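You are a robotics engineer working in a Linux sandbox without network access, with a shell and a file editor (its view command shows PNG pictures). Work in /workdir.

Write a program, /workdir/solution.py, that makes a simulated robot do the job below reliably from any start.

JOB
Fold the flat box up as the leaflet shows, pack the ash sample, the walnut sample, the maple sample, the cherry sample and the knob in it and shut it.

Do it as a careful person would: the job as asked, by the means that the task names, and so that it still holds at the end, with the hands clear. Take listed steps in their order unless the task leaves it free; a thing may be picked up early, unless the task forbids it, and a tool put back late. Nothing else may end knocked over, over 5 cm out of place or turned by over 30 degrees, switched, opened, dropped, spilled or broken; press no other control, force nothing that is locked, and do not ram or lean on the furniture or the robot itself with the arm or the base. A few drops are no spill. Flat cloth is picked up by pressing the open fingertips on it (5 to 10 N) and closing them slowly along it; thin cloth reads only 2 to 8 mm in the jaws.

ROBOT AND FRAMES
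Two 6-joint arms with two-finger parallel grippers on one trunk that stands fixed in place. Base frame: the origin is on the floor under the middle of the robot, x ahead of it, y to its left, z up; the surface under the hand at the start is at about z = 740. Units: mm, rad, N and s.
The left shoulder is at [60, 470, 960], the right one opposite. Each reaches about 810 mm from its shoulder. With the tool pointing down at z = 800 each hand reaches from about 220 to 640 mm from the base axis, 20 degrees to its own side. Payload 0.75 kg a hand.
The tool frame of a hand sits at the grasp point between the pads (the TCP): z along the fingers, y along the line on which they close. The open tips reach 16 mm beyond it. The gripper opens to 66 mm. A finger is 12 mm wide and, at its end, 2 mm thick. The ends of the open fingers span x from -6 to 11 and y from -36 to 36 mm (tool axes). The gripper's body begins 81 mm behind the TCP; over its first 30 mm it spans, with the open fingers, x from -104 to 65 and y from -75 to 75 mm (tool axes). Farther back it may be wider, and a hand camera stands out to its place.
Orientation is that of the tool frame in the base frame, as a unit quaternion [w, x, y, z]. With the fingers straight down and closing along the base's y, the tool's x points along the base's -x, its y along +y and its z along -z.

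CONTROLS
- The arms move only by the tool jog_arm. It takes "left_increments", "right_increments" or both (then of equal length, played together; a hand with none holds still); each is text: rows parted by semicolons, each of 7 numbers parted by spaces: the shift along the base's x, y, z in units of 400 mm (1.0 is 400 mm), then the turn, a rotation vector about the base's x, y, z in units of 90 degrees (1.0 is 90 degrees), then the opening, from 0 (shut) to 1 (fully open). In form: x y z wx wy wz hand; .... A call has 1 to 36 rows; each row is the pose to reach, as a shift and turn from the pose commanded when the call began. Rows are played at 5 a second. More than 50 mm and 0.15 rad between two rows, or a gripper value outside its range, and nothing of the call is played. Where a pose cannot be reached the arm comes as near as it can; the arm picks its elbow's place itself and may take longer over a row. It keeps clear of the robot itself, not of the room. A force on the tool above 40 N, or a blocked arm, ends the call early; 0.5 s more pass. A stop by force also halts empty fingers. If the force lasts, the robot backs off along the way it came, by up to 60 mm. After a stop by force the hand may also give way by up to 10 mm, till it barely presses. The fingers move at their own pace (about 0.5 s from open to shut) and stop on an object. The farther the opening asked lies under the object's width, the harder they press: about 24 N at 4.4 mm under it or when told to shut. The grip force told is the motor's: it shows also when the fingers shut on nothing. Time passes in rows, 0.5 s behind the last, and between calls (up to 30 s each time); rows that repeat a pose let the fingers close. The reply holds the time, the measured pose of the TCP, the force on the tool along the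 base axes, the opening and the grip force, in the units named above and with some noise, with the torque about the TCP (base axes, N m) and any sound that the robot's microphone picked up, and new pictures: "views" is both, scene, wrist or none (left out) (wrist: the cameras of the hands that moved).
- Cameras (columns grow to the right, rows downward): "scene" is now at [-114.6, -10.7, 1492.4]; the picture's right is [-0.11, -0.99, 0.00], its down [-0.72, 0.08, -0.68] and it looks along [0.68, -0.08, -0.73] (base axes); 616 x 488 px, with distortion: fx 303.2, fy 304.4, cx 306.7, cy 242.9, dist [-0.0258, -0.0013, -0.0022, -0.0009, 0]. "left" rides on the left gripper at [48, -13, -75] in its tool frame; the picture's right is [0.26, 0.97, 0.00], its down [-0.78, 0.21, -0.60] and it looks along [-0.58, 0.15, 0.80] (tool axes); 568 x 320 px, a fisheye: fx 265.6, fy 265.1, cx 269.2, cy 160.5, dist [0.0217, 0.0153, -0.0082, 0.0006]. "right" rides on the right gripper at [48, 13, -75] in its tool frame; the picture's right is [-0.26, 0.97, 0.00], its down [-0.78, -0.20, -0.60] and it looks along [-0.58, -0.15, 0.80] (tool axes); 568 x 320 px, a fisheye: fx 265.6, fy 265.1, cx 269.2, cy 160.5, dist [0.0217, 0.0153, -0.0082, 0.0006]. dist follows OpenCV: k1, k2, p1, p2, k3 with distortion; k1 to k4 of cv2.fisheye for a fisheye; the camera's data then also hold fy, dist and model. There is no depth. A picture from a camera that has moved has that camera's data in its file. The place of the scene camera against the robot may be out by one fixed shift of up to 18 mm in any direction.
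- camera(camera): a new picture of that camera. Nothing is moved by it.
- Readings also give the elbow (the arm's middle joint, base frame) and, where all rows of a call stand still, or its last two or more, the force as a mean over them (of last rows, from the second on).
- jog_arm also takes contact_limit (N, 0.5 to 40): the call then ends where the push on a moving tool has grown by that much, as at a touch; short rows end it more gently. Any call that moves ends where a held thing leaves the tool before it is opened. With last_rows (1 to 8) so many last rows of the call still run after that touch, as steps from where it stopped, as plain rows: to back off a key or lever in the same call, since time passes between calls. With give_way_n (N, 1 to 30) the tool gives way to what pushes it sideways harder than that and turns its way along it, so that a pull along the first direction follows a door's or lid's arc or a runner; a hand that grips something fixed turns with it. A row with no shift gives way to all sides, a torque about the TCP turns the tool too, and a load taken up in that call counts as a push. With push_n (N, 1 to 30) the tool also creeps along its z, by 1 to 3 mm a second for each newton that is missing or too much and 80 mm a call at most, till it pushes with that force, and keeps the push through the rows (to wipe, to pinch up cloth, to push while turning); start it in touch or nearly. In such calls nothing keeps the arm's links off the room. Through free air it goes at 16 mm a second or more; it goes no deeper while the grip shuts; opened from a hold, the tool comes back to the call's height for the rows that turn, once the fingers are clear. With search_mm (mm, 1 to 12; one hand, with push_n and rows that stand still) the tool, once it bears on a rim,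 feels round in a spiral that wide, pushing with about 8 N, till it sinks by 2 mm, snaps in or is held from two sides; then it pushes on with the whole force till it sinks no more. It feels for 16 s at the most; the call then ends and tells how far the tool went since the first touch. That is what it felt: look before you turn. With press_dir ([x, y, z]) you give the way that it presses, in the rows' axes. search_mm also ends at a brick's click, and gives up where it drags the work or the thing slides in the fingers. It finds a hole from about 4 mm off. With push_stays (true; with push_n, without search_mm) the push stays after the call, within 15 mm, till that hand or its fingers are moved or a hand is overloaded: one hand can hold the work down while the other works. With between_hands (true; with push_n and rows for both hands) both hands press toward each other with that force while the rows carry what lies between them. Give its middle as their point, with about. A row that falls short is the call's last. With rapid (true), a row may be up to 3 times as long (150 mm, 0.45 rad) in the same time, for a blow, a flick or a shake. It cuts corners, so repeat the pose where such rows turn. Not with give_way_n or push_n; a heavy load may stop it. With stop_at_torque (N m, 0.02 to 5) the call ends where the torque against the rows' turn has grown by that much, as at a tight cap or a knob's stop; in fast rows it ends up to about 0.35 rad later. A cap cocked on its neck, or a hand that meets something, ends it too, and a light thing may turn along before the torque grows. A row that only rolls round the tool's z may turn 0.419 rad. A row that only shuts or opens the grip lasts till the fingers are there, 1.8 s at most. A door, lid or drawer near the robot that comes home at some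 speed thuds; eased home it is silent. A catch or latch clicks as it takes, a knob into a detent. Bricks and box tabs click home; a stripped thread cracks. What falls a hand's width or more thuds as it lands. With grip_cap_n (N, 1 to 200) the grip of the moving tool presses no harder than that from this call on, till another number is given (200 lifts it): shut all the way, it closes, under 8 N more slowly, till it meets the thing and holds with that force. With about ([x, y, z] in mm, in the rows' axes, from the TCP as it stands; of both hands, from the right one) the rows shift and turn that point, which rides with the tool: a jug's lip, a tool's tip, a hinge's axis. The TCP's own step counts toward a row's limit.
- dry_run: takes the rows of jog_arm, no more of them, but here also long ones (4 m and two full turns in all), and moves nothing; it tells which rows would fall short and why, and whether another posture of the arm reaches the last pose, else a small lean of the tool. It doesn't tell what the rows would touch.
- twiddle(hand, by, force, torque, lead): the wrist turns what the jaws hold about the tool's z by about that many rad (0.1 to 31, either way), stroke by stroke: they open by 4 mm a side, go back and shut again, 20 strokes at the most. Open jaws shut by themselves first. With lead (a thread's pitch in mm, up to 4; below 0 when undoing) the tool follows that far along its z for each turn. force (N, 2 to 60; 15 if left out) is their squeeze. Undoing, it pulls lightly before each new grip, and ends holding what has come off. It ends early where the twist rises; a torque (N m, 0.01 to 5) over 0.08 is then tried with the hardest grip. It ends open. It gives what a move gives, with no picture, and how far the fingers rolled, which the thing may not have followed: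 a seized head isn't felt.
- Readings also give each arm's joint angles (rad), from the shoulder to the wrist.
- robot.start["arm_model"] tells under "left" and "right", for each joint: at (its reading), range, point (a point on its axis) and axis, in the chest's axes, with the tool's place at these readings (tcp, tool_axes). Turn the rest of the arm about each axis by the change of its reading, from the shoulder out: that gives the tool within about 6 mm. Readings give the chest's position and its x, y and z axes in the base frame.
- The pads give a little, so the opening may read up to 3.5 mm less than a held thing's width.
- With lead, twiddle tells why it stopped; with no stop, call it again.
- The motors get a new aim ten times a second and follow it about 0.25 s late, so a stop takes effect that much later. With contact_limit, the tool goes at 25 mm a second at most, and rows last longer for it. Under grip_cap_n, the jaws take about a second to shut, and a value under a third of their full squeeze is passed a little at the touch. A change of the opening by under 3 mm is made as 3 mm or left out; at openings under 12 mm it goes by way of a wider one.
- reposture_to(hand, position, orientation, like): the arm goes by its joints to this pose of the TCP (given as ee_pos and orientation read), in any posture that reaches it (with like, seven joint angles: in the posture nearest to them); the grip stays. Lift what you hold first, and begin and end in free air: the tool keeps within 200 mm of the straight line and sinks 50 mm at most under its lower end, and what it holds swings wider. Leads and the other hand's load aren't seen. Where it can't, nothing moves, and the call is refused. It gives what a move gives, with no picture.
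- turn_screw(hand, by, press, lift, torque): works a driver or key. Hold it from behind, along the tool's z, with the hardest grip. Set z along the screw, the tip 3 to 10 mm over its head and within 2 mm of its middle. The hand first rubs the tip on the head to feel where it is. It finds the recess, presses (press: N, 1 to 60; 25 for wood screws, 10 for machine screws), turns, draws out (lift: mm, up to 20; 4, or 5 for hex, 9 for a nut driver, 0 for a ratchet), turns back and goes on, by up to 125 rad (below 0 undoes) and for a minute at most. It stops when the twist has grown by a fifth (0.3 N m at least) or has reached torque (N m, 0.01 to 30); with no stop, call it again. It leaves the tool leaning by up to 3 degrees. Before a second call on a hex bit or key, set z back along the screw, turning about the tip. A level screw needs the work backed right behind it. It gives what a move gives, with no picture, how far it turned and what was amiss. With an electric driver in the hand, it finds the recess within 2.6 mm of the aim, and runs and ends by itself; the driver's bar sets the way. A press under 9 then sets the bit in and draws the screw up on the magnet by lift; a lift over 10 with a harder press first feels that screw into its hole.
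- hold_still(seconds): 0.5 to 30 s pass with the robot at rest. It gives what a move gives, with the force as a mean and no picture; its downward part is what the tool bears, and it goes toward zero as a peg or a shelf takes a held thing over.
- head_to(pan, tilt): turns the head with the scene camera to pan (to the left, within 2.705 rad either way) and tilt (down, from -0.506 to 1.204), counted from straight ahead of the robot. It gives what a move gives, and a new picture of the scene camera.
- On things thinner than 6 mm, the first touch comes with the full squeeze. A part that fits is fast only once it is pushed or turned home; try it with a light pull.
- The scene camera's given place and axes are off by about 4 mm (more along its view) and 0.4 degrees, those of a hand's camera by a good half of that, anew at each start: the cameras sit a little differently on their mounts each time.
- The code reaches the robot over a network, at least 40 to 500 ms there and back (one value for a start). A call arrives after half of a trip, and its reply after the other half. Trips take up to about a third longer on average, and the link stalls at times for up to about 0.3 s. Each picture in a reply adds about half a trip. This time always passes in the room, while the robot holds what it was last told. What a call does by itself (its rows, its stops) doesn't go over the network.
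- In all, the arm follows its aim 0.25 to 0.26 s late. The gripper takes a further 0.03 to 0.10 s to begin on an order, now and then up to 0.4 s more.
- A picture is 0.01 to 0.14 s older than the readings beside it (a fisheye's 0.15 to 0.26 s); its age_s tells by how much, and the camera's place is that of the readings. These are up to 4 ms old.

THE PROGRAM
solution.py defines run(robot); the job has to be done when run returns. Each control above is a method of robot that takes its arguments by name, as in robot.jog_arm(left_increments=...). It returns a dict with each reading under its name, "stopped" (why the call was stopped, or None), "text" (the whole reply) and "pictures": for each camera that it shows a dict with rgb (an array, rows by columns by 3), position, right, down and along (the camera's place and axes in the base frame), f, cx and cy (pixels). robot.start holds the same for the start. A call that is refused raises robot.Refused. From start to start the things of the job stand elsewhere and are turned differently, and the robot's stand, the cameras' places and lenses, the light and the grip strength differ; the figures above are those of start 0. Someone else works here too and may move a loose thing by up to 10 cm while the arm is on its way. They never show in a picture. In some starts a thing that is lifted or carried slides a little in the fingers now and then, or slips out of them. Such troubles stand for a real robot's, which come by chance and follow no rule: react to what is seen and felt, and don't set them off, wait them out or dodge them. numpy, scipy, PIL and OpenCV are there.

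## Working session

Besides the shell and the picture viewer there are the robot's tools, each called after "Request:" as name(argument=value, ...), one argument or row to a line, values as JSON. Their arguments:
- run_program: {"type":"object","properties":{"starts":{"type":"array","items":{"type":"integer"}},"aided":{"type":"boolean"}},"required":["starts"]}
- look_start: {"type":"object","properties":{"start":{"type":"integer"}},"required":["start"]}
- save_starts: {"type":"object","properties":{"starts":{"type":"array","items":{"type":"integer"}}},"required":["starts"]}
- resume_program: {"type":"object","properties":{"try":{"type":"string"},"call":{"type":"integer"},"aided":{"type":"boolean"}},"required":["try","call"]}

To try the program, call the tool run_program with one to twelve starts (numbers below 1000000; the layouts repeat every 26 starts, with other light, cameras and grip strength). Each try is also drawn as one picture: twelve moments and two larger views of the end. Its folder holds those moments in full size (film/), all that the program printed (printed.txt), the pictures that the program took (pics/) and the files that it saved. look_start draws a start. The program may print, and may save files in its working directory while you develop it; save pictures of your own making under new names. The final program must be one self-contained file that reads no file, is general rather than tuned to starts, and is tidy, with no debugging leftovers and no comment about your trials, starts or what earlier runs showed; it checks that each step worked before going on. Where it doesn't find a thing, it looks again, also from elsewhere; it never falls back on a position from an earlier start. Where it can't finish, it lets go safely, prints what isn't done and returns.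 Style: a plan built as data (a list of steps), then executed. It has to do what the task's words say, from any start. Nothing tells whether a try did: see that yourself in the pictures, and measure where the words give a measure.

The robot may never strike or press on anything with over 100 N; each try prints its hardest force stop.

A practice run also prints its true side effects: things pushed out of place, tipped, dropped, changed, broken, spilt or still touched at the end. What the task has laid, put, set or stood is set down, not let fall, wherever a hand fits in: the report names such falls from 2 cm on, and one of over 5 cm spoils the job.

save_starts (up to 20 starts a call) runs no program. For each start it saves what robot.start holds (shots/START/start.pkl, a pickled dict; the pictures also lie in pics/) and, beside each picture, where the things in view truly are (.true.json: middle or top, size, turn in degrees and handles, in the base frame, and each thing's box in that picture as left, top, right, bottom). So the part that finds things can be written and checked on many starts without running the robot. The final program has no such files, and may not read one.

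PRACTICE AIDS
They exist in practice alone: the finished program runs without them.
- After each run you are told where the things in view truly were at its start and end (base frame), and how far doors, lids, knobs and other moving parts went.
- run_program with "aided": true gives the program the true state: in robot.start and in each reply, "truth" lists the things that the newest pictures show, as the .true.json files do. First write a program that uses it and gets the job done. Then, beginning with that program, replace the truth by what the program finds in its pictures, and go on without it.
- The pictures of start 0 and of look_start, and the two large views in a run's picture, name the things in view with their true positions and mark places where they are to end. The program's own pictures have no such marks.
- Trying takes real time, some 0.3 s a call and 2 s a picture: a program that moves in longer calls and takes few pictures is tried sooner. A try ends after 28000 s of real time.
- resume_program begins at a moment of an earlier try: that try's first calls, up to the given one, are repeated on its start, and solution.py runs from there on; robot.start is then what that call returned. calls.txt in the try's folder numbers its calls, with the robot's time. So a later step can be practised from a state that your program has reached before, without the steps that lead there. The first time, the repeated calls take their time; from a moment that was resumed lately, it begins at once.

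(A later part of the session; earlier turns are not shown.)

```bash
cd /workdir && wc -l src/*.py && cat src/p5*.py
```

```text
  108 src/dev.py
  223 src/p1.py
  269 src/p2.py
  264 src/p3.py
  495 src/p4.py
  566 src/p5.py
 1925 total


# ---------------------------------------------------------------- folding

SPRING_BACK, ELASTIC = 0.61, 14.5     # a crease keeps this share of its bend beyond this angle
UPRIGHT = leaning(Y, X, 0, -3)        # the left hand at the front wall


def rest_after(bend):
    return max(0, SPRING_BACK * (bend - ELASTIC))


class Crease:
    """The inner face of one finger bends a panel about a crease that lies on the table, while
    the other hand holds the box against the push. tool gives the orientation for each angle."""

    def __init__(self, job, hand, place, outward, length, tool):
        self.job, self.hand = job, hand
        self.hinge, self.outward, self.length = np.array([*place, 1.5]), outward, length
        self.tool, self.finger = tool, np.sign(tool(0)[:, 1] @ outward)
        self.rest, self.torque, self.squeeze = 0, 140, 7

    def at(self, angle, radius):
        """A point of the panel's outer face."""
        return self.hinge + radius * raised(self.outward, angle) - 1.5 * raised(self.outward, angle + 90)

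    def tip(self):
        """How far outside the crease and how far over it the fingertip is."""
        tip = self.hand.now(self.finger) - on_corner(self.hinge, self.hand.aim()[1])
        return np.array([tip @ self.outward, tip[2]])

    def push(self, point, force, angle=0, **how):
        axes = self.tool(angle)
        self.job.push(self.hand, on_corner(point, axes), force, axes=axes, finger=self.finger, **how)

    def slipped(self):
        """Whether the finger has run on ahead, with no card to stop it."""
        return (self.hand.aim()[0] - self.hand.now()) @ self.outward > 14

    def force(self, angle):
        """What bends the crease, and presses the edge against the finger so that it holds."""
        bending = self.torque / self.length * np.clip((angle - self.rest) / ELASTIC, 0, 1)
        inward = bending * cos(angle) / max(sin(angle), 0.02) + np.interp(angle, [30, 70], [7, 0])
        return (bending * raised(self.outward, angle + 90)
                - np.clip(inward, 0, self.squeeze) * raised(self.outward, angle))

    def engage(self, rest, creases=1):
        """Brings the finger down outside the panel, which rests at an angle."""
        self.rest = rest if rest >= 20 else 0
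        start = self.overlapping(rest) + self.outward * 14 if self.rest else self.at(0, self.length + 6)
        axes = self.tool(self.rest)
        self.job.hover(self.hand, on_corner(start, axes), axes, FULL_GAP, self.finger, 45)
        self.job.descend(self.hand, on_corner(start, axes), axes, self.finger)
        if not self.rest:
            self.lift(creases)

    def lift(self, creases):
        """Raises the panel's edge off the table by friction, till so many creases in a row keep
        enough of the bend for the finger to get under it."""
        for self.squeeze in (7.5, 9, 8, 10):
            first, most = self.rest, 0
            under = Z * self.length * sin(first)
            self.push(self.at(0, self.length + 6), -4 * Z, step=2)
            self.push(self.at(0, self.length), -self.outward * (self.squeeze + 3) - 3 * Z, step=2)
            self.job.play(2)
            out, up = self.tip()
            if out > self.length + 10:
                raise Setback("the finger does not get to the edge of the card")
            if out < self.length - 10:      # it was off the table already
                self.rest = 15
                return
            if not first:
                self.hinge += self.outward * np.clip(out + 0.7 - self.length, -2, 2) + Z * (up + 1.5) / 2
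            for stage in np.reshape([1, 2, 3, 4.5, 6, 8, 10, 12, 14, *range(17, 69, 3)], (-1, 3)):
                for angle in first + stage:
                    self.push(self.at(angle, self.length - 0.7) - under, self.force(angle), step=3)
                self.job.play()
                if self.slipped():
                    break
                most = heading(self.tip() + [0, 1.5 + under[2]])
                self.rest = max(self.rest, rest_after(most - (creases - 1) * 20))
                if self.rest > 11:
                    break
            self.push(self.at(most, self.length + 15) + Z * 5, NO_FORCE, step=4)
            for angle in np.linspace(most, 0, 5)[1:]:
                self.push(self.at(angle, self.length + 15) + Z * 3, NO_FORCE, step=6)
            self.job.play()
            if self.rest > 11:
                return
        if self.rest < 6:
            raise Setback("the edge of the card slips off the finger")

    def overlapping(self, angle):
        """Where the fingertip is when the panel, at this angle, bears on the finger's face."""
        overlap = min(self.length * sin(self.rest) - 1, 14)
        if angle <= 90:
            return self.at(angle, self.length) - Z * overlap
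        return self.at(angle, self.length - overlap)

    def angle(self):
        tip = self.tip()
        if tip[0] > 1.5:
            return np.degrees(np.arccos(min(1, (tip[0] - 1.5) / self.length)))
        return (heading(tip) + np.degrees(np.arcsin(1.5 / norm(tip)))) % 360

    def follow(self, angle, force, step):
        self.push(self.overlapping(angle), force, angle, step=step,
                  gap=np.interp(angle, [60, 100], [FULL_GAP, 30]))

    def bend(self, most):
        """In stages, learning the crease's torque from how far the finger falls behind."""
        stages = [a for a in (25, 35, 45, 55, 65, 78, 90, 105, 120, 135, 150) if self.rest + 1 < a < most - 5]
        start = self.rest
        for end in [self.rest + 1, *stages, most]:
            for angle in np.linspace(start, end, int((end - start) / 5) + 2)[1:]:
                self.follow(angle, self.force(angle), 4)
            self.job.play()
            start = end
            if end > 45:
                self.torque += np.clip(np.radians(end - self.angle()) * self.length ** 2 / 4, -50, 50)

    def bear_down(self, most):
        for _ in range(6):
            short = most - self.angle()
            if short < 1.5:
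                break
            force = self.hand.force + raised(self.outward, most + 90) * np.clip(short, 2, 5)
            self.push(self.overlapping(most), force, most, rows=3)
            self.job.play(2)
        return self.angle()

    def let_back(self, most):
        end = rest_after(most) - 22
        for angle in np.linspace(most, end, 10)[1:]:
            self.follow(angle, self.hand.force * 0.6 * (angle > end), 6)
        self.hand.by(Z * 60, step=15)
        self.job.play()


def fold_panel(job, panel, place, most, least, roll, lean=(0, 0), toe=(-3, -3)):
    """The right hand raises a side, a wing or the flap, and bends it far enough to stand."""
    box, (_, hinge, outward, outline) = job.box, PANELS[panel]
    length = ((np.array(outline) - hinge) @ outward).max()
    outward, along = np.array([*outward, 0.0]), np.abs([*outward[::-1], 0.0])

    def tool(angle):
        return leaning(outward, -along, np.interp(angle, [50, 90], lean), np.interp(angle, [90, 130], toe), roll)

    crease = Crease(job, job.right, hinge + place * along[:2], outward, length, tool)
    job.look(bent=[panel])
    crease.engage(box.angles[panel])
    crease.bend(most)
    box.angles[panel] = rest_after(crease.bear_down(most))
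    crease.let_back(most)
    ears = [name for name in PANELS if PANELS[name][0] == panel]
    box.angles.update(dict.fromkeys(ears, -32.0))
    job.look(job.left, job.right, bent=[panel, *ears])
    job.expect(panel, least)


def fold_ear(job, hand, panel, roll, most=170):
    """The fingers close over the corner between an ear and its side till both lie together."""
    hand, box = getattr(job, hand), job.box
    side, hinge, along, _ = PANELS[panel]
    outward, along = np.array([*PANELS[side][2], 0.0]), np.array([*along, 0.0])

    def astride(angle, back=0):
        """One finger near the ear's end, the other as far along the side as the gap allows."""
        up, out = raised(outward, box.angles[side]), raised(outward, box.angles[side] - 90)
        span = min(50, np.sqrt(63 ** 2 - (48 * sin(angle)) ** 2) - 48 * cos(angle))
        on_ear = along * (48 * cos(angle) + 1.5 * sin(angle)) + out * (1.5 * cos(angle) - 48 * sin(angle))
        on_side = out * 1.5 - along * span
        chord = unit(on_ear - on_side)
        inward = along * (chord @ out) - out * (chord @ along)
        fingers = -up * cos(12) - along * sin(12)
        reach = max(5, (9.4 if roll > 0 else 14.8) - 20 * (fingers @ inward))
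        corner = outward * 91.5 + [*hinge, 1.5] + up * 28
        return (corner + (on_ear + on_side) / 2 - inward * (reach + back),
                frame(fingers, roll * np.cross(fingers, inward)), min(FULL_GAP, norm(on_ear - on_side)))

    job.hover(hand, *astride(-45, 10))
    hand.line(*astride(-45, 10), step=12)
    job.play(settle=True)
    for angle in (-35, *range(-20, 141, 10), most - 10, most, most):
        hand.line(*astride(angle), step=6)
        if angle in (40, 80, 140):
            job.play()
            if norm(hand.now() - hand.aim()[0]) > 13:
                raise Setback(f"the {panel} has caught on something")
    job.play()
    for angle in range(150, 79, -10):
        hand.line(*astride(angle, 2), step=8)
    if "front" in panel:                # the side is left upright for the inner wall to pass
        hand.by(-outward * 16, step=4)
        hand.line(rows=2)
        hand.by(outward * 14, step=5)
    hand.by(Z * 60, step=12)
    job.play()
    box.angles[panel] = rest_after(most)
    job.look(hand, bent=[panel])
    job.expect(panel, 65)


def on_inner_wall(front, rolled, radius, off):
    """A point off the inner wall's outer face, for the front wall's angle and how far the inner
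    wall is rolled over against it."""
    return (np.array([0, 91.5, 1.5]) + 51 * raised(Y, front) + 7.5 * raised(Y, front + min(rolled * 0.78, 97))
            + radius * raised(Y, front + rolled) - off * raised(Y, front + rolled + 90))


def behind_inner_wall(front, rolled, radius):
    """Where the tip of an upright finger is that pushes the inner wall, radius from its crease."""
    if front + rolled >= 90:
        return on_inner_wall(front, rolled, radius, 1.5)
    return on_inner_wall(front, rolled, 48.5, 1.5) - Z * (48.5 - radius)


def look_at_front(job, *hands):
    """The front wall's angle, and how far the inner wall is rolled over against it."""
    angles = job.box.angles
    job.look(*hands, bent=["front wall", "wall top"])
    return angles["front wall"], angles["wall top"] + angles["inner wall"]


def raise_front_wall(job):
    """Lifts the inner wall's edge and pushes on till the front wall has been upright."""
    front, rolled = look_at_front(job)
    if front > 35:
        return
    crease = Crease(job, job.left, (0, 144.5), Y, 54, lambda angle: UPRIGHT)
    crease.engage(min(front + rolled, 45), creases=2)
    crease.bend(55)
    for front in range(5, 91, 5):
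        crease.push(behind_inner_wall(front, np.interp(front, [0, 50], [55, 38]), 35),
                    -Y * np.interp(front, [0, 45], [4, 2]), step=5,
                    gap=np.interp(front, [45, 80], [FULL_GAP, 30]))
        if front % 30 == 0:
            job.play()
    for front in (80, 65, 50, 35):
        crease.push(behind_inner_wall(front, 20, 35), NO_FORCE, step=8)
    job.left.by(Z * 70, step=15)
    job.play()
    job.box.angles.update({"front wall": 47.0, "wall top": 14.0, "inner wall": 10.0})
    look_at_front(job, job.left)
    job.expect("front wall", 35)


def crease_wall_top(job):
    """Two creases lie close together at the top, and the outer one has to give first. Only a
    push close to them favours it."""
    hand, finger = job.left, np.sign(UPRIGHT[1, 1])
    front, rest = look_at_front(job)
    start = behind_inner_wall(front, rest, 10) + Y * 16
    job.hover(hand, start, UPRIGHT, FULL_GAP, finger)
    job.descend(hand, start - Z * 4, UPRIGHT, finger)
    for angle in np.linspace(front, 88, 10):
        job.push(hand, behind_inner_wall(angle, np.interp(angle, [front, 70], [rest, rest + 15]), 10),
                 -Y * np.interp(angle, [front, 70], [1, 3.5]), finger=finger, step=5)
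    job.play()
    for rolled in np.linspace(rest + 20, 125, 10):
        inward, down = [np.interp(rolled, [45, 90], span) for span in ((7, 0), (10, 13))]
        job.push(hand, behind_inner_wall(90, rolled, 10), -Y * inward - Z * down, gap=50,
                 finger=finger, rows=2)
    job.play(2)
    pressed = heading((hand.now(finger) - on_inner_wall(90, 80, 0, 0))[1:]) % 360 - 90
    job.box.angles.update({"front wall": 48.0, "wall top": 0.36 * pressed, "inner wall": 0.18 * pressed})
    for front, rolled in [(90, a) for a in (110, 90, 70, 55)] + [(a, 50) for a in (75, 60, 45, 35)]:
        job.push(hand, behind_inner_wall(front, rolled, 13), hand.force * 0.5 * (front > 60),
                 finger=finger, step=5)
    hand.by(Z * 70, step=15)
    job.play()
    job.expect("wall top", 33)


def roll_inner_wall(job):
    """The back of one finger rolls the inner wall over the ears; then both pinch it home. The
    finger has to bear down on it, since only friction pulls the front wall upright."""
    hand, finger = job.left, -np.sign(UPRIGHT[1, 1])
    front, rest = look_at_front(job)
    start = on_inner_wall(front, rest, 28, 18)
    job.hover(hand, start, UPRIGHT, FULL_GAP, finger, 50)
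    hand.line(start, UPRIGHT, finger=finger, step=15)
    job.play(settle=True)
    for angle, rolled, down in np.linspace((front, rest + 10, 1), (89, max(110, rest + 25), 5), 10):
        hand.line(on_inner_wall(angle, rolled, 28, 2.5), force=-1.5 * Y - down * Z, finger=finger, step=5)
    job.play()
    if hand.now()[1] < hand.aim()[0][1] - 18:
        raise Setback("the finger has slid off the inner wall")
    job.box.angles.update({"front wall": 52.0, "wall top": 50.0, "inner wall": 50.0})
    for rolled, radius, spare in np.linspace((rolled, 28, 25), (158, 41, -20), 13)[1:]:
        tip = on_inner_wall(90, rolled, radius, 1.5)
        hand.line(tip, gap=92 - tip[1] + max(spare, 0), force=-6 * Z, finger=finger, step=4)
    job.play(2)
    for gap, push in ((18, 3), (0, 8), (0, 12), (0, 15), (22, 6), (0, 15), (0, 15), (0, 15)):
        if hand.width > 12:             # the tabs scrape over the base, so the arm helps
            job.push(hand, np.array([0, 93 - max(gap, 14) / 2, 12]), Y * push, gap=gap, rows=3)
            job.play(2 if gap else 6)
    pinched = hand.width
    job.push(hand, hand.aim()[0], NO_FORCE, rows=3)
    hand.line(np.array([0, 72, 14.0]), gap=60, rows=4)
    job.play(2)
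    hand.by(Z * 70, step=15)
    job.play()
    if not 6 < pinched < 14:
        raise Setback("the inner wall does not lie against the front wall")
    job.box.angles.update({"front wall": 90.0, "wall top": 72.0, "inner wall": 108.0})


def lock_tabs(job):
    """Pushes the inner wall down between the fingers till both tabs click, and flattens its top."""
    hand, point, axes = job.left, np.array([0, 89, 16.0]), leaning(Y, X, 0, 3)
    if job.rig.clicks < 2:
        job.hover(hand, point, axes, 35, height=58)
        job.descend(hand, point - Z * 4, axes)
        hand.line(gap=0, rows=2)
        job.play(5, grip_cap_n=12)
        for force in (5, 10, 15, 20, 25):
            if job.rig.clicks < 2 and hand.now()[2] > 7:
                hand.line(hand.now(), force=-Z * force, rows=2)
                job.play(2)
        hand.line(hand.now(), force=NO_FORCE, rows=2)
        hand.line(gap=35, rows=3)
        job.play(2, grip_cap_n=200)
        hand.by(Z * 70, step=15)
        job.play()
    if job.rig.clicks < 2:
        raise Setback("the tabs have not both clicked")
    point, axes = np.array([0, 86, 54.0]), leaning(X, Y, 0)
    job.hover(hand, point, axes, FULL_GAP, height=35)
    job.press(hand, point, axes, FULL_GAP, 15)
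    job.ease(hand)
    hand.by(Z * 40, step=10)
    job.play()
    job.box.angles.update({"wall top": 88.0, "inner wall": 92.0})


# ---------------------------------------------------------------- the lid

SHUT = {"back wall": 89.0, "lid": 90.0, "flap": 90.0}
SPRUNG = {"back wall": 52.0, "lid": 52.0, "flap": 55.0}


def on_lid(back, lid, distance, off=0):
    """A point of the lid at a distance from its crease, or off it toward the inside."""
    return (np.array([0, -91.5, 1.5]) + 51.3 * raised(-Y, back) + distance * raised(-Y, back + lid)
            + off * raised(-Y, back + lid + 90))


def behind_lid(axes, back, lid, distance):
    """Where the fingertips are when their corners bear on the lid's outside."""
    return on_lid(back, lid, distance, -1.5) - axes[:, 0] * 5 * np.clip(
        3 * axes[:, 0] @ raised(-Y, back + lid + 90), -1, 1)


def lift_lid(job):
    """Pulls the lid up by its flap, so that the back crease keeps it clear of the table."""
    hand = job.right

    def on_flap(back):
        flap = raised(-Y, back + 64)
        return (on_lid(back, 0, 172.8) + 22 * (flap - X), frame(X - flap, np.cross(flap, X)))

    point, axes = on_flap(0)
    job.hover(hand, point - axes[:, 2] * 60, axes, 40, height=0)
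    hand.line(point, axes)
    hand.line(gap=0, rows=3)
    job.play(2)
    for back in range(3, 64, 3):
        hand.line(*on_flap(back), force=2 * raised(-Y, back) + raised(-Y, back + 90), step=12)
    job.play()
    for back in range(63, 29, -4):
        hand.line(*on_flap(back), force=NO_FORCE, step=15)
    hand.line(gap=50, rows=3)
    hand.by(-hand.aim()[1][:, 2] * 60, step=15)
    job.play()
    job.box.angles.update({"back wall": 16.0, "lid": 1.0, "flap": 60.0})
    job.withdraw(hand)
    job.look(hand, bent=["back wall"])
    job.expect("back wall", 11)


def push_lid_up(job):
    """The fingers go under the lid's end and push till the back wall is upright. They slide
    outward as they go, since pushing toward the box would buckle the lid's crease."""
    hand, axes = job.right, leaning(X, -Y, 57)
    rest = job.box.angles["back wall"] + 0.77 * job.box.angles["lid"]

    def under(back, overlap):
        return on_lid(back, 0, 173.7, -1.5) - overlap * raised(-Y, max(back, 45.5)) - axes[:, 0] * 5

    start = np.maximum(under(rest - 8, 28), [-np.inf, -np.inf, 36])
    job.hover(hand, start - Y * 100, axes, 50, height=50)
    hand.line(start - Y * 60, axes, step=25)
    job.play(settle=True)
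    hand.line(start, step=10)
    path = [(under(back, np.interp(back, [rest, 99], [28, 14])), back)
            for back in np.arange(99, max(rest, 22) - 3, -3)[::-1]]
    for point, back in path:
        hand.line(point, force=raised(-Y, back), step=12)
    job.play()
    return path


def raise_back_wall(job):
    hand = job.right
    for point, back in push_lid_up(job)[::-2]:
        hand.line(point, force=NO_FORCE, step=20)
    hand.by(-Y * 60, step=20)
    job.play()
    job.box.angles.update({"back wall": 32.0, "lid": 1.0})
    job.look(bent=["back wall"])
    job.expect("back wall", 22)


def push_sprung_lid_up(job):
    """Once the lid is creased, its wings pass the ears only if the back wall itself is pushed."""
    hand, axes = job.right, leaning(X, -Y, 50)
    start = np.array([0, -150, 38.0])
    job.hover(hand, start, axes, 50, height=20)
    hand.line(start, axes)
    job.play(settle=True)
    for lid, distance in ((0, -10), (0, 0), (30, 5), (55, 12), (57, 100)):
        hand.line(behind_lid(axes, 90, lid, distance), force=2 * Y, step=6)
    job.play(settle=True)


def shut_lid(job):
    """The right hand swings the lid down, and the left one tucks its flap in on the way. It is
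    the flap's spring against the front wall that keeps the lid shut."""
    left, right, angles = job.left, job.right, job.box.angles

    def lower(lid, forward=1, down=0, **how):
        axes = leaning(X, -Y, np.interp(lid, [20, 70], [57, 45]))
        right.line(behind_lid(axes, 90, lid, 100 + lid / 20), axes,
                   force=raised(-Y, 90 + lid) * forward + raised(-Y, 180 + lid) * down, **how)

    def tuck(lid, flap, push):
        """The hands push against each other, so that the box stays where it is."""
        lower(lid, 1 + 0.6 * push, 0.6 * push, step=20)
        left.line(on_lid(90, lid, 173.2) + 27 * raised(-Y, 90 + lid + flap)
                  - 4.5 * raised(-Y, 180 + lid + flap), force=push * (0.35 * Z - Y))

    if angles["lid"] < 25:
        push_lid_up(job)
        for stage in np.reshape(range(10, 53, 3), (3, -1)):
            for lid in stage:
                lower(lid, step=10)
            job.play(settle=True)
    else:
        push_sprung_lid_up(job)
    angles.update(SPRUNG)
    job.ease(left)
    job.hold = None
    left.line(np.array([0, 125, 70.0]))
    left.line(np.array([0, 125, 115.0]))
    job.play(settle=True)
    for lid in (63, 69):
        lower(lid, step=5)
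        job.play(settle=True)
    tuck(69, 25, 0)
    job.play(settle=True)
    for flap in range(35, 111, 5):
        tuck(69, flap, np.interp(flap, [55, 105], [0, 6]))
    job.play(2)
    for lid in np.arange(70, 79.1, 0.75):
        tuck(lid, 110, 6)
    job.play(2)
    tuck(79, 105, 3)
    tuck(79, 100, 0)
    left.line(np.array([0, 110, 75.0]))
    job.play()
    lower(90, step=2)
    job.play(2)
    lower(90, 0, rows=2)
    right.by(Z * 16, step=2)
    right.by(Z * 30)
    job.play()
    job.withdraw()
    angles.update(SHUT)
    try:
        job.look(bent=["lid"])
        job.expect("lid", 84)
    except Setback:
        angles.update(SPRUNG)
        raise


# ---------------------------------------------------------------- the plan

# Where the box has to be for both arms to reach its parts, and how it gets there.
FOR_NEAR_SIDE = Station((435, -55, 0), drag)
FOR_FAR_SIDE = Station((378, -72, -4), tow_by_side)
FOR_FRONT = Station((412, 42, 0), tow_by_side)
FOR_LID = Station((418, 120, -1), tow_by_front)

# How one hand presses the box on the table while the other works.
BASE_FAR = Hold("left", (45, 20, 3), 38, 1, 66, 20)
BASE_NEAR = Hold("left", (-35, 20, 3), 35, 1, 40, 20)
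BASE_BACK = Hold("right", (0, -35, 3), 40, 1, 0, 20)
BASE_MIDDLE = Hold("left", (0, 10, 3), 18, 1, 66, 12)
LID_NEAR = Hold("left", (-30, -200, 3), 40, -1, 40, 20)
LID_FAR = Hold("left", (35, -200, 3), 40, -1, 20, 20)
LID_MIDDLE = Hold("left", (0, -190, 3), 40, -1, 40, 20)
FRONT_WALL = Hold("left", (0, 82, 54), 50, 1, 60, 8)

Step = namedtuple("Step", "title station hold action details attempts", defaults=[{}, 4])

PLAN = [
    Step("calibrate the arms", None, None, calibrate),
    Step("clear a place to fold", None, None, set_aside, attempts=10),
    Step("fold the near side", FOR_NEAR_SIDE, BASE_FAR, fold_panel,
         dict(panel="near side", place=5, most=160, least=72, roll=-1, lean=(0, 35))),
    Step("fold the near back ear", FOR_NEAR_SIDE, BASE_FAR, fold_ear,
         dict(hand="right", panel="near back ear", roll=-1)),
    Step("fold the far side", FOR_FAR_SIDE, BASE_NEAR, fold_panel,
         dict(panel="far side", place=5, most=158, least=72, roll=1, lean=(12, 35))),
    Step("fold the far back ear", FOR_FAR_SIDE, BASE_NEAR, fold_ear,
         dict(hand="right", panel="far back ear", roll=1)),
    Step("fold the far front ear", FOR_FRONT, BASE_BACK, fold_ear,
         dict(hand="left", panel="far front ear", roll=1)),
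    Step("fold the near front ear", FOR_FRONT, BASE_BACK, fold_ear,
         dict(hand="left", panel="near front ear", roll=-1)),
    Step("raise the front wall", FOR_FRONT, BASE_BACK, raise_front_wall),
    Step("crease the top of the front wall", FOR_FRONT, BASE_BACK, crease_wall_top),
    Step("roll the inner wall over the ears", FOR_FRONT, BASE_BACK, roll_inner_wall),
    Step("lock the tabs", FOR_FRONT, BASE_BACK, lock_tabs),
    Step("fold the far wing", FOR_LID, LID_NEAR, fold_panel,
         dict(panel="far wing", place=-215, most=171, least=80, roll=1, lean=(12, 30))),
    Step("fold the near wing", FOR_LID, LID_FAR, fold_panel,
         dict(panel="near wing", place=-215, most=171, least=80, roll=-1, lean=(0, 30))),
    Step("fold the flap", FOR_LID, LID_MIDDLE, fold_panel,
         dict(panel="flap", place=0, most=120, least=45, roll=-1, toe=(-3, -15))),
    Step("lift the lid", FOR_LID, BASE_MIDDLE, lift_lid),
    Step("raise the back wall", FOR_LID, BASE_MIDDLE, raise_back_wall),
    Step("pack the ash sample", FOR_LID, None, pack, dict(name="ash sample", place=(-42, -45, -90))),
    Step("pack the walnut sample", FOR_LID, None, pack, dict(name="walnut sample", place=(42, -45, -90))),
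    Step("pack the maple sample", FOR_LID, None, pack, dict(name="maple sample", place=(-42, 35, -90))),
    Step("pack the cherry sample", FOR_LID, None, pack, dict(name="cherry sample", place=(42, 35, -90))),
    Step("pack the knob", FOR_LID, None, pack, dict(name="knob", place=(0, -5, 0))),
    Step("shut the lid", FOR_LID, FRONT_WALL, shut_lid),
]


def carry_out(job, step):
    """Tries a step a few times; returns whether it worked."""
    for _ in range(step.attempts):
        try:
            job.prepare(step.station, step.hold)
            step.action(job, **step.details)
            return True
        except (Setback, job.robot.Refused) as trouble:
            print(f"{step.title}: {trouble}")
            try:
                job.recover()
            except (Setback, job.robot.Refused) as trouble:
                print(f"backing out: {trouble}")
    return False


def run(robot):
    job = Job(robot)
    for number, step in enumerate(PLAN):
        if not carry_out(job, step):
            print("Not done:", "; ".join(left.title for left in PLAN[number:]))
            return
    print("The box is folded, packed and shut.")
```

```bash
cd /workdir && cat src/p4*.py
```

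```text
# ---------------------------------------------------------------- moves that all steps use

THINGS = {f"{wood} sample": [(70, 48, 0, 18)] for wood in ("ash", "walnut", "maple", "cherry")}
THINGS["knob"] = [(24, 24, 0, 15), (33.5, 33.5, 15, 22)]
REST = {name: inverse(name, np.array([330, 330 * side, 916.0]), pointing(0))
        for name, side in SIDE.items()}

Station = namedtuple("Station", "pose mover")
Hold = namedtuple("Hold", "hand point lean roll gap force")


def on_corner(point, axes):
    """Where a leaning fingertip's middle is when its lower corner is at the point."""
    return np.array(point, float) + Z * 6.5 * abs(axes[2, 0])


class Job:
    """The robot, and what it knows of the things on the table."""

    def __init__(self, robot):
        self.robot, self.box = robot, Box()
        self.things = {name: Thing(name, tiers) for name, tiers in THINGS.items()}
        self.rig = Rig(robot, self.box)
        self.left, self.right = self.rig.hands
        self.play = self.rig.play
        self.scene_errors = np.zeros(6)
        self.whites = {name: [] for name in ("scene", *SIDE)}
        self.station = self.hold = None

    def view(self, hand=None):
        name = hand.name if hand else "scene"
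        picture = self.robot.camera(camera=name)["pictures"][name]
        return View(picture, hand, self.scene_errors, self.whites[name])

    def look(self, *hands, bent=()):
        """Finds the box anew, from the scene camera and these hands' cameras. The angles of
        the creases that have just been bent may be far from what is expected."""
        box, views = self.box, [self.view(hand) for hand in (None, *hands)]
        for panel in bent:
            hinge_angle(views, box, panel, np.arange(-40, 131, 5))
        angles = [(box.angles, name, 6 if name in bent else 3)
                  for name, angle in box.angles.items() if angle]
        for moved in (False, True):
            if moved:
                search(views[:1], box, around(box, 120), 8, box.pose[2] + np.arange(-40, 41, 5))
            agree, disagree = adjust(views, box, pose_unknowns(box) + angles, (16, 8, 4, 3))
            if agree.sum() > 40 + 2 * disagree.sum():
                return
        raise Setback("the box is not to be seen")

    def in_place(self, margin=1.0):
        """Whether the box is near enough to its station."""
        off = self.box.pose - self.station.pose
        return norm(off[:2]) < 7 * margin and abs(off[2]) < 2.5 * margin

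    def hover(self, hand, point, axes, gap, finger=0, height=70):
        """Brings a hand over a point of the box, and makes sure that the box is still there."""
        before = self.box.at(*point)
        hand.swing(point + Z * height, axes, gap, finger)
        self.play(settle=True)
        self.look(hand)
        if norm(self.box.at(*point) - before) > 20:
            raise Setback("the box has moved")

    def descend(self, hand, point, axes=None, finger=0, **options):
        """Down to 4 mm over a point in stages, so that the arm's sag is taken out."""
        for height, step in ((12, 20), (4, 4)):
            hand.line(point + Z * height, axes, finger=finger, step=step)
            self.play(settle=True, **options)

    def push(self, hand, point, force, **how):
        """Queues a move with a force, against which the other hand braces the box."""
        holder = getattr(self, self.hold.hand)
        hand.line(point, force=force, **how)
        holder.line(force=-force * [1, 1, 0] - Z * self.hold.force,
                    rows=len(hand.rows) - len(holder.rows))

    def press(self, hand, point, axes, gap, force):
        point = on_corner(point, axes)
        self.descend(hand, point, axes)
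        hand.line(point, gap=gap, step=2)
        hand.line(force=-Z * force, rows=3)
        self.play()
        if abs(hand.now()[2] - point[2]) > 8:
            raise Setback(f"the {hand.name} hand does not bear on the {hand.body.name}")

    def ease(self, hand):
        """Takes the force off the fingertips where they are."""
        hand.line(np.r_[hand.now()[:2], hand.aim()[0][2]], force=NO_FORCE, rows=2)

    def slide(self, hands, pose, force):
        """Drags the body on which the hands press to a pose."""
        grips = [(hand, np.r_[hand.now()[:2], hand.aim()[0][2]], hand.aim()[1]) for hand in hands]
        hands[0].body.pose[:] = pose
        rows = max(norm(point - hand.aim()[0]) for hand, point, _ in grips) / 10
        for hand, point, axes in grips:
            hand.line(force=(0.4 * unit(point - hand.aim()[0]) - Z) * force, rows=2)
            hand.line(point, axes, step=12, rows=max(rows, 2))
        self.play()
        for _ in range(4):
            if any(norm((hand.now() - point)[:2]) > 2.5 for hand, point, _ in grips):
                for hand in hands:
                    hand.line(force=np.r_[hand.push()[:2], -force], rows=2)
                self.play()
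        for hand in hands:
            self.ease(hand)
            hand.by(Z * 70, step=15)
        self.play()

    def withdraw(self, *hands):
        """The hands rise and go to their sides of the table; one that holds the box goes last."""
        holder = self.hold and self.hold.hand
        for hand in sorted(hands or self.rig.hands, key=lambda hand: hand.name == holder):
            hand.body = self.box
            if hand.name == holder:
                self.ease(hand)
                self.hold = None
            if norm(hand.q - REST[hand.name]) > 0.01:
                hand.by(Z * max(0, 95 - hand.aim()[0][2]), force=NO_FORCE, step=15)
                hand.sweep(REST[hand.name], FULL_GAP)
                self.play(settle=True, grip_cap_n=200)

    def recover(self):
        """Lets go, backs both hands out of whatever they were doing, and starts them afresh."""
        holder = self.hold and self.hold.hand
        self.hold = None
        for hand in self.rig.hands:
            hand.rows, hand.body = [], self.box
        for hand in sorted(self.rig.hands, key=lambda hand: hand.name == holder):
            hand.q, hand.gap, hand.force = hand.measured, hand.width, NO_FORCE
            hand.line(gap=min(hand.width + 14, FULL_GAP), rows=4)
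            try:
                hand.by(-hand.aim()[1][:, 2] * 50, step=8)
                hand.by(Z * 50, step=12)
            except Setback:
                pass
            self.play(grip_cap_n=200)
        self.withdraw()
        self.rig.home()
        self.withdraw()

    def prepare(self, station, hold):
        """Sees that the box is at its station, held as the next step needs it."""
        if station is None or (station, hold) == (self.station, self.hold) and self.in_place(2):
            return
        margin = 2 if station == self.station else 1
        self.station = station
        self.withdraw()
        self.look()
        for attempt in range(5):
            if self.in_place(margin + attempt / 4):
                break
            station.mover(self, station.pose)
            self.withdraw()
            self.look()
        else:
            raise Setback("the box does not stay where it is put")
        if hold:
            hand = getattr(self, hold.hand)
            axes = leaning(X, Y * SIDE[hold.hand], hold.lean, 0, hold.roll)
            self.hover(hand, np.array(hold.point), axes, hold.gap)
            self.hold = hold
            self.press(hand, hold.point, axes, hold.gap, hold.force)

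    def expect(self, panel, least, most=130):
        angle = self.box.angles[panel]
        if not least <= angle <= most:
            raise Setback(f"the {panel} stands at {angle:.0f} degrees")


def touching(hand, *points):
    """The most upright orientation in which a hand reaches the farthest of some points, or None."""
    root = hand.body.local(shoulder(hand.name))
    point = max(points, key=lambda point: norm(point - root))
    choices = [pointing(heading(point - root), tilt) for tilt in range(0, 53, 2)]
    return next((axes for axes in choices if hand.reaches(point, axes)), None)


def drag(job, pose):
    """Slides the blank under the fingertips. It takes both hands to turn it truly, but the
    right one may have to bring it within reach of the left first."""
    grips = [(job.right, np.array([0, -60, 3.0]), leaning(X, Y, 0, 0, -1), FULL_GAP)]
    if norm(job.box.pose[:2] - pose[:2]) < 100:
        grips = [(hand, point, touching(hand, point), 10) for hand, point in
                 ((job.right, np.array([0, -170, 3.0])), (job.left, np.array([0, 115, 3.0])))]
    for hand, point, axes, gap in grips:
        if axes is None:
            raise Setback("the blank is out of reach")
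        job.hover(hand, point, axes, gap)
        job.press(hand, point, axes, gap, 10)
    job.slide([grip[0] for grip in grips], pose, 10)


def tow(job, pose, hand, point, axes):
    """Slides the box by a standing wall."""
    job.hover(hand, point, axes, 40)
    hand.line(point, axes, step=12)
    hand.line(gap=0, rows=3)
    job.play(2)
    job.box.pose[:] = pose
    hand.line(point, axes, step=10)
    job.play(settle=True)
    hand.line(rows=2)
    hand.line(gap=33, rows=3)
    hand.by(Z * 65, step=15)
    job.play()


def tow_by_side(job, pose):
    tow(job, pose, job.right, np.array([-92.5, -10, 30]), leaning(X, -Y, 15, 0, -1))


def tow_by_front(job, pose):
    tow(job, pose, job.left, np.array([0, 88, 25.0]), leaning(Y, X, 0))


# ---------------------------------------------------------------- calibrating

def viewpoints(hand, random):
    """Varied joint angles, each safe to go to from the last, at which the hand sees the blank."""
    for _ in range(20000):
        target = np.array([random.uniform(-90, 90), random.uniform(-260, 140), 0])
        azimuth = heading(target - hand.body.local(shoulder(hand.name))) + random.uniform(-70, 70)
        axes = pointing(azimuth, random.uniform(-15, 50), random.uniform(-170, 170))
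        sight = axes @ unit(np.array([-0.35, 0, 0.9]))
        point = target - sight * random.uniform(150, 320) - axes @ [45, 0, -91]
        if sight[2] > -0.6 or not hand.reaches(point, axes):
            continue
        q = hand.solve(point, axes)
        if abs(q[3]) < 1.6 and np.abs(q - hand.q).max() < 2.2:
            x, y, z = np.vstack([hand.outline(a, FULL_GAP)[0] for a in np.linspace(q, hand.q, 8)[:-1]]).T
            if x.min() > 200 and x.max() < 620 and z.min() > TABLE + 55:
                yield q


def find_blank(job):
    view, box = job.view(), job.box
    search([view], box, [(250, 630), (-450, 80)], 14, np.arange(-72, 73, 6))
    agree, disagree = adjust([view], box, pose_unknowns(box, 30, 10), (16, 8, 4, 3))
    if agree[0] < 100 + 2 * disagree[0]:
        raise Setback("the blank is not to be seen")
    return view


def calibrate(job):
    """Finds the errors of both arms and all cameras from many looks at the blank's outline."""
    box, random = job.box, np.random.default_rng(job.rig.calls)
    job.rig.home()
    job.rig.take(job.robot.head_to(pan=random.uniform(-0.1, 0.1), tilt=0.9))
    views = [find_blank(job)]
    for hand, other in (job.rig.hands[::-1], job.rig.hands):
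        other.sweep(inverse(other.name, np.array([330, 520 * SIDE[other.name], 1050]), pointing(0)), FULL_GAP)
        job.play()
        good = []
        for _, q in zip(range(14), viewpoints(hand, random)):
            hand.sweep(q, FULL_GAP)
            job.play(3)
            view = job.view(hand)
            good += [view] * int(align(view, box))
            if len(good) == 8:
                break
        else:
            raise Setback(f"the {hand.name} hand's camera does not find the blank")
        views += good
        hand.sweep(inverse(hand.name, np.array([330, 330 * SIDE[hand.name], 1050]), pointing(0)), FULL_GAP)
        job.play()
    job.withdraw()
    before = box.pose.copy()
    find_blank(job)
    if norm(box.pose - before) > 3:
        raise Setback("the blank has moved")
    unknowns = [(job.scene_errors, *doubt) for doubt in enumerate(SCENE_DOUBT)]
    unknowns += [(hand.errors, *doubt) for hand in job.rig.hands for doubt in enumerate(ARM_DOUBT)]
    agree, disagree = adjust(views, box, pose_unknowns(box, 30, 5) + unknowns, (6, 8, 4, 3))
    if agree.sum() < 4 * disagree.sum():
        raise Setback("the cameras do not agree")


# ---------------------------------------------------------------- the samples and the knob

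SLOTS = [(x, 305, -90) for x in (325, 397, 469, 541, 613)]      # where they wait


def still_there(job, view, thing):
    known = thing.pose.copy()
    score = search([view], thing, around(thing, 6), 3, known[2:], [job.box])
    thing.pose[:] = known
    return score > 0.4


def find_things(job):
    """Finds all things that are not packed: first where they were, else anywhere."""
    job.withdraw()
    job.look()
    things = [thing for thing in job.things.values() if not thing.packed]
    views = [job.view()]
    for closer in (None, (430, 60), (430, 260), (380, -60)):
        if closer:
            tcp = np.array([*closer, 1000.0])
            job.left.sweep(inverse("left", tcp, pointing(-20, 10, 0)), FULL_GAP)
            job.play(2)
            views.append(job.view(job.left))
        found = [thing for thing in things if thing.seen and still_there(job, views[0], thing)]
        for thing in things:
            yaws = [0] if thing.round else np.arange(-90, 90, 15)
            if thing not in found and search(views, thing, [(250, 680), (-330, 370)], 6, yaws,
                                             [job.box] + found) > 0.55:
                found.append(thing)
        if len(found) == len(things):
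            break
    else:
        raise Setback(f"the {[t for t in things if t not in found][0].name} is not to be seen")
    if not any(thing.seen for thing in things):
        tell_woods_apart(views[0], [thing for thing in things if not thing.round])
    for thing in things:
        thing.seen = True


def tell_woods_apart(view, samples):
    """Walnut is the darkest; of the others cherry has the deepest colour and maple the palest."""
    woods = []
    for sample in samples:
        pixels = np.rint(view.project(sample.surface())).astype(int)
        colours = view.rgb[pixels[:, 1], pixels[:, 0]]
        red, _, blue = np.median(colours[np.argsort(colours[:, 2])[:len(colours) // 2]], axis=0)
        woods.append((red, blue / red, sample.pose.copy()))
    walnut, *others = sorted(woods, key=lambda wood: wood[0])
    cherry, ash, maple = sorted(others, key=lambda wood: wood[1])
    for sample, wood in zip(samples, (ash, walnut, maple, cherry)):
        sample.pose[:] = wood[2]


def grip_point(thing):
    return Z * (12 if thing.round else 7)


def choose_grip(job, thing, most_tilt):
    """Turns the thing's axes so that the left hand can point along them, and returns the most
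    upright orientation that it reaches with its fingers clear of everything else."""
    hand, point, yaw = job.left, grip_point(thing), thing.pose[2]
    hand.body = thing
    radial = heading(thing.at(0, 0) - shoulder("left"))
    others = np.vstack([body.rims()[0] for body in (job.box, *job.things.values())
                        if body is not thing])
    yaws = radial + np.array([0, -30, 30, -60, 60, -90]) if thing.round else [
        radial + wrap(yaw - radial, 180)]
    for tilt in range(0, most_tilt + 1, 5):
        for thing.pose[2] in yaws:
            axes = pointing(0, tilt)
            if hand.reaches(point, axes):
                gripper = hand.outline(hand.solve(point, axes), thing.width + 18)[0]
                if cKDTree(gripper).query(others)[0].min() > 3:
                    return axes
    thing.pose[2] = yaw
    return None


def sight(job, hand, point, axes, gap):
    """Brings a hand over its thing and measures the thing's pose from there."""
    thing = hand.body
    hand.swing(point + Z * 70 + axes[:, 0] * 25, axes, gap)
    job.play(2, settle=True)
    views, yaw = [job.view(hand)], thing.pose[2]
    yaws = yaw + (np.zeros(1) if thing.round else np.arange(-90, 90, 6))
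    if search(views, thing, around(thing, 24), 3, yaws, [job.box]) < 0.45:
        raise Setback(f"the {thing.name} has moved")
    adjust(views, thing, pose_unknowns(thing, 4, 0.01 if thing.round else 5), (10, 6, 4))
    if abs(thing.pose[2] - yaw) > 25:
        raise Setback(f"the {thing.name} lies otherwise than it seemed")


def take(job, thing, axes):
    """Grips a thing with the left hand; returns where on it the fingertips have come to be."""
    hand, point = job.left, grip_point(thing)
    sight(job, hand, point, axes, thing.width + 18)
    for height in (thing.height + 14, thing.height):
        hand.line(point + Z * height, axes, step=12)
        job.play(settle=True)
    hand.line(point + Z * 3, step=6)
    job.play()
    if hand.now()[2] > point[2] + 9:
        raise Setback(f"the fingers do not get past the {thing.name}")
    hand.line(point, step=3)
    hand.line(gap=thing.width - 8, rows=3)
    job.play(2)
    check_grip(hand, thing)
    return hand.now() * [1, 0, 1]


def holds(hand, thing):
    return abs(hand.width - thing.width + 1) < 4.5


def check_grip(hand, thing):
    if not holds(hand, thing):
        raise Setback(f"the {thing.name} is not in the fingers")


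def put(job, thing, grip, axes, pose, floor, lift):
    """Carries the thing in the left hand to a pose, lowers it till it bears, and lets go."""
    hand = job.left
    hand.by(Z * (grip[2] + lift - hand.aim()[0][2]), step=12)
    lift += thing.floor - floor
    thing.pose[:], thing.floor = pose, floor
    hand.line(grip + Z * lift, axes, step=20)
    job.play(settle=True, loaded=True)
    for height in [h for h in (42, 24) if h < lift]:
        check_grip(hand, thing)
        hand.line(grip + Z * height, step=9)
        job.play(settle=True, loaded=True)
        if hand.now()[2] > grip[2] + height + 6:
            raise Setback(f"something is in the way of the {thing.name}")
    for height in (12, 4, -1):
        check_grip(hand, thing)
        if hand.now()[2] < hand.aim()[0][2] + 5:
            hand.line(grip + Z * height, step=4)
            job.play(loaded=True)
    hand.line(np.r_[hand.aim()[0][:2], hand.now()[2]], gap=thing.width + 5, rows=3)
    job.play()
    hand.by(Z * (lift + 10), step=15)
    job.play()


def move(job, thing, axes, pose, floor, lift):
    """Moves a thing to a pose; after a setback it goes back to where it lay."""
    grip = take(job, thing, axes)
    origin = thing.pose.copy()
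    try:
        put(job, thing, grip, axes, pose, floor, lift)
    except Setback:
        if holds(job.left, thing):
            job.left.rows, job.left.q = [], job.left.measured
            put(job, thing, grip, axes, origin, TABLE, lift)
        thing.floor = TABLE
        raise


def pull(job, hand, thing, pose):
    """Slides a thing that cannot be gripped where it lies."""
    hand.body, point = thing, Z * thing.height
    for measured in (False, True):
        axes = touching(hand, point, point + thing.local(np.r_[pose[:2], TABLE]))
        if axes is None:
            raise Setback(f"the {thing.name} is out of reach")
        if not measured:
            sight(job, hand, point, axes, FULL_GAP)
    hand.line(point + Z * 30, axes, thing.width / 2, step=15)
    job.press(hand, point, axes, thing.width / 2, 10)
    job.slide([hand], pose, 10)


def free_slots(job, thing):
    others = [other for other in job.things.values() if other is not thing]
    return [slot for slot in SLOTS
            if all(np.any(np.abs(other.pose - slot)[:2] > (58, 80)) for other in others)]


def set_aside(job):
    """Puts the samples and the knob in a row at the left end of the table."""
    for _ in range(2 * len(SLOTS) + 1):
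        find_things(job)
        things = list(job.things.values())
        waiting = sorted((thing for thing in things if thing.pose[1] < SLOTS[0][1] - 20),
                         key=lambda thing: norm(thing.at(0, 0) - shoulder("left")))
        if not waiting:
            return
        for thing in waiting:
            free, axes = free_slots(job, thing), choose_grip(job, thing, 30)
            if free and axes is not None:
                move(job, thing, axes, free[0], TABLE, 36)
                break
        else:
            _, y, yaw = waiting[0].pose
            if y < 5:
                pull(job, job.right, waiting[0], (480, 20, yaw))
            else:
                pull(job, job.left, waiting[0], (520, 190, yaw - wrap(yaw + 30, 180) / 2))
    raise Setback("the table is not clear")


def pack(job, name, place):
    thing, box = job.things[name], job.box
    find_things(job)
    if not job.in_place(2):
        raise Setback("the box has moved")
    axes = choose_grip(job, thing, 15)
    if axes is None:
        x, y, _ = min(free_slots(job, thing) or SLOTS, key=lambda slot: abs(slot[0] - thing.pose[0]))
        pull(job, job.left, thing, (x, y, thing.pose[2] - wrap(thing.pose[2] + 90, 180) / 2))
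        raise Setback(f"the {name} could not be gripped where it lay")
    u, v, yaw = place
    move(job, thing, axes, (*box.at(u, v)[:2], box.pose[2] + yaw), TABLE + 3, 68)
    thing.packed = True
```

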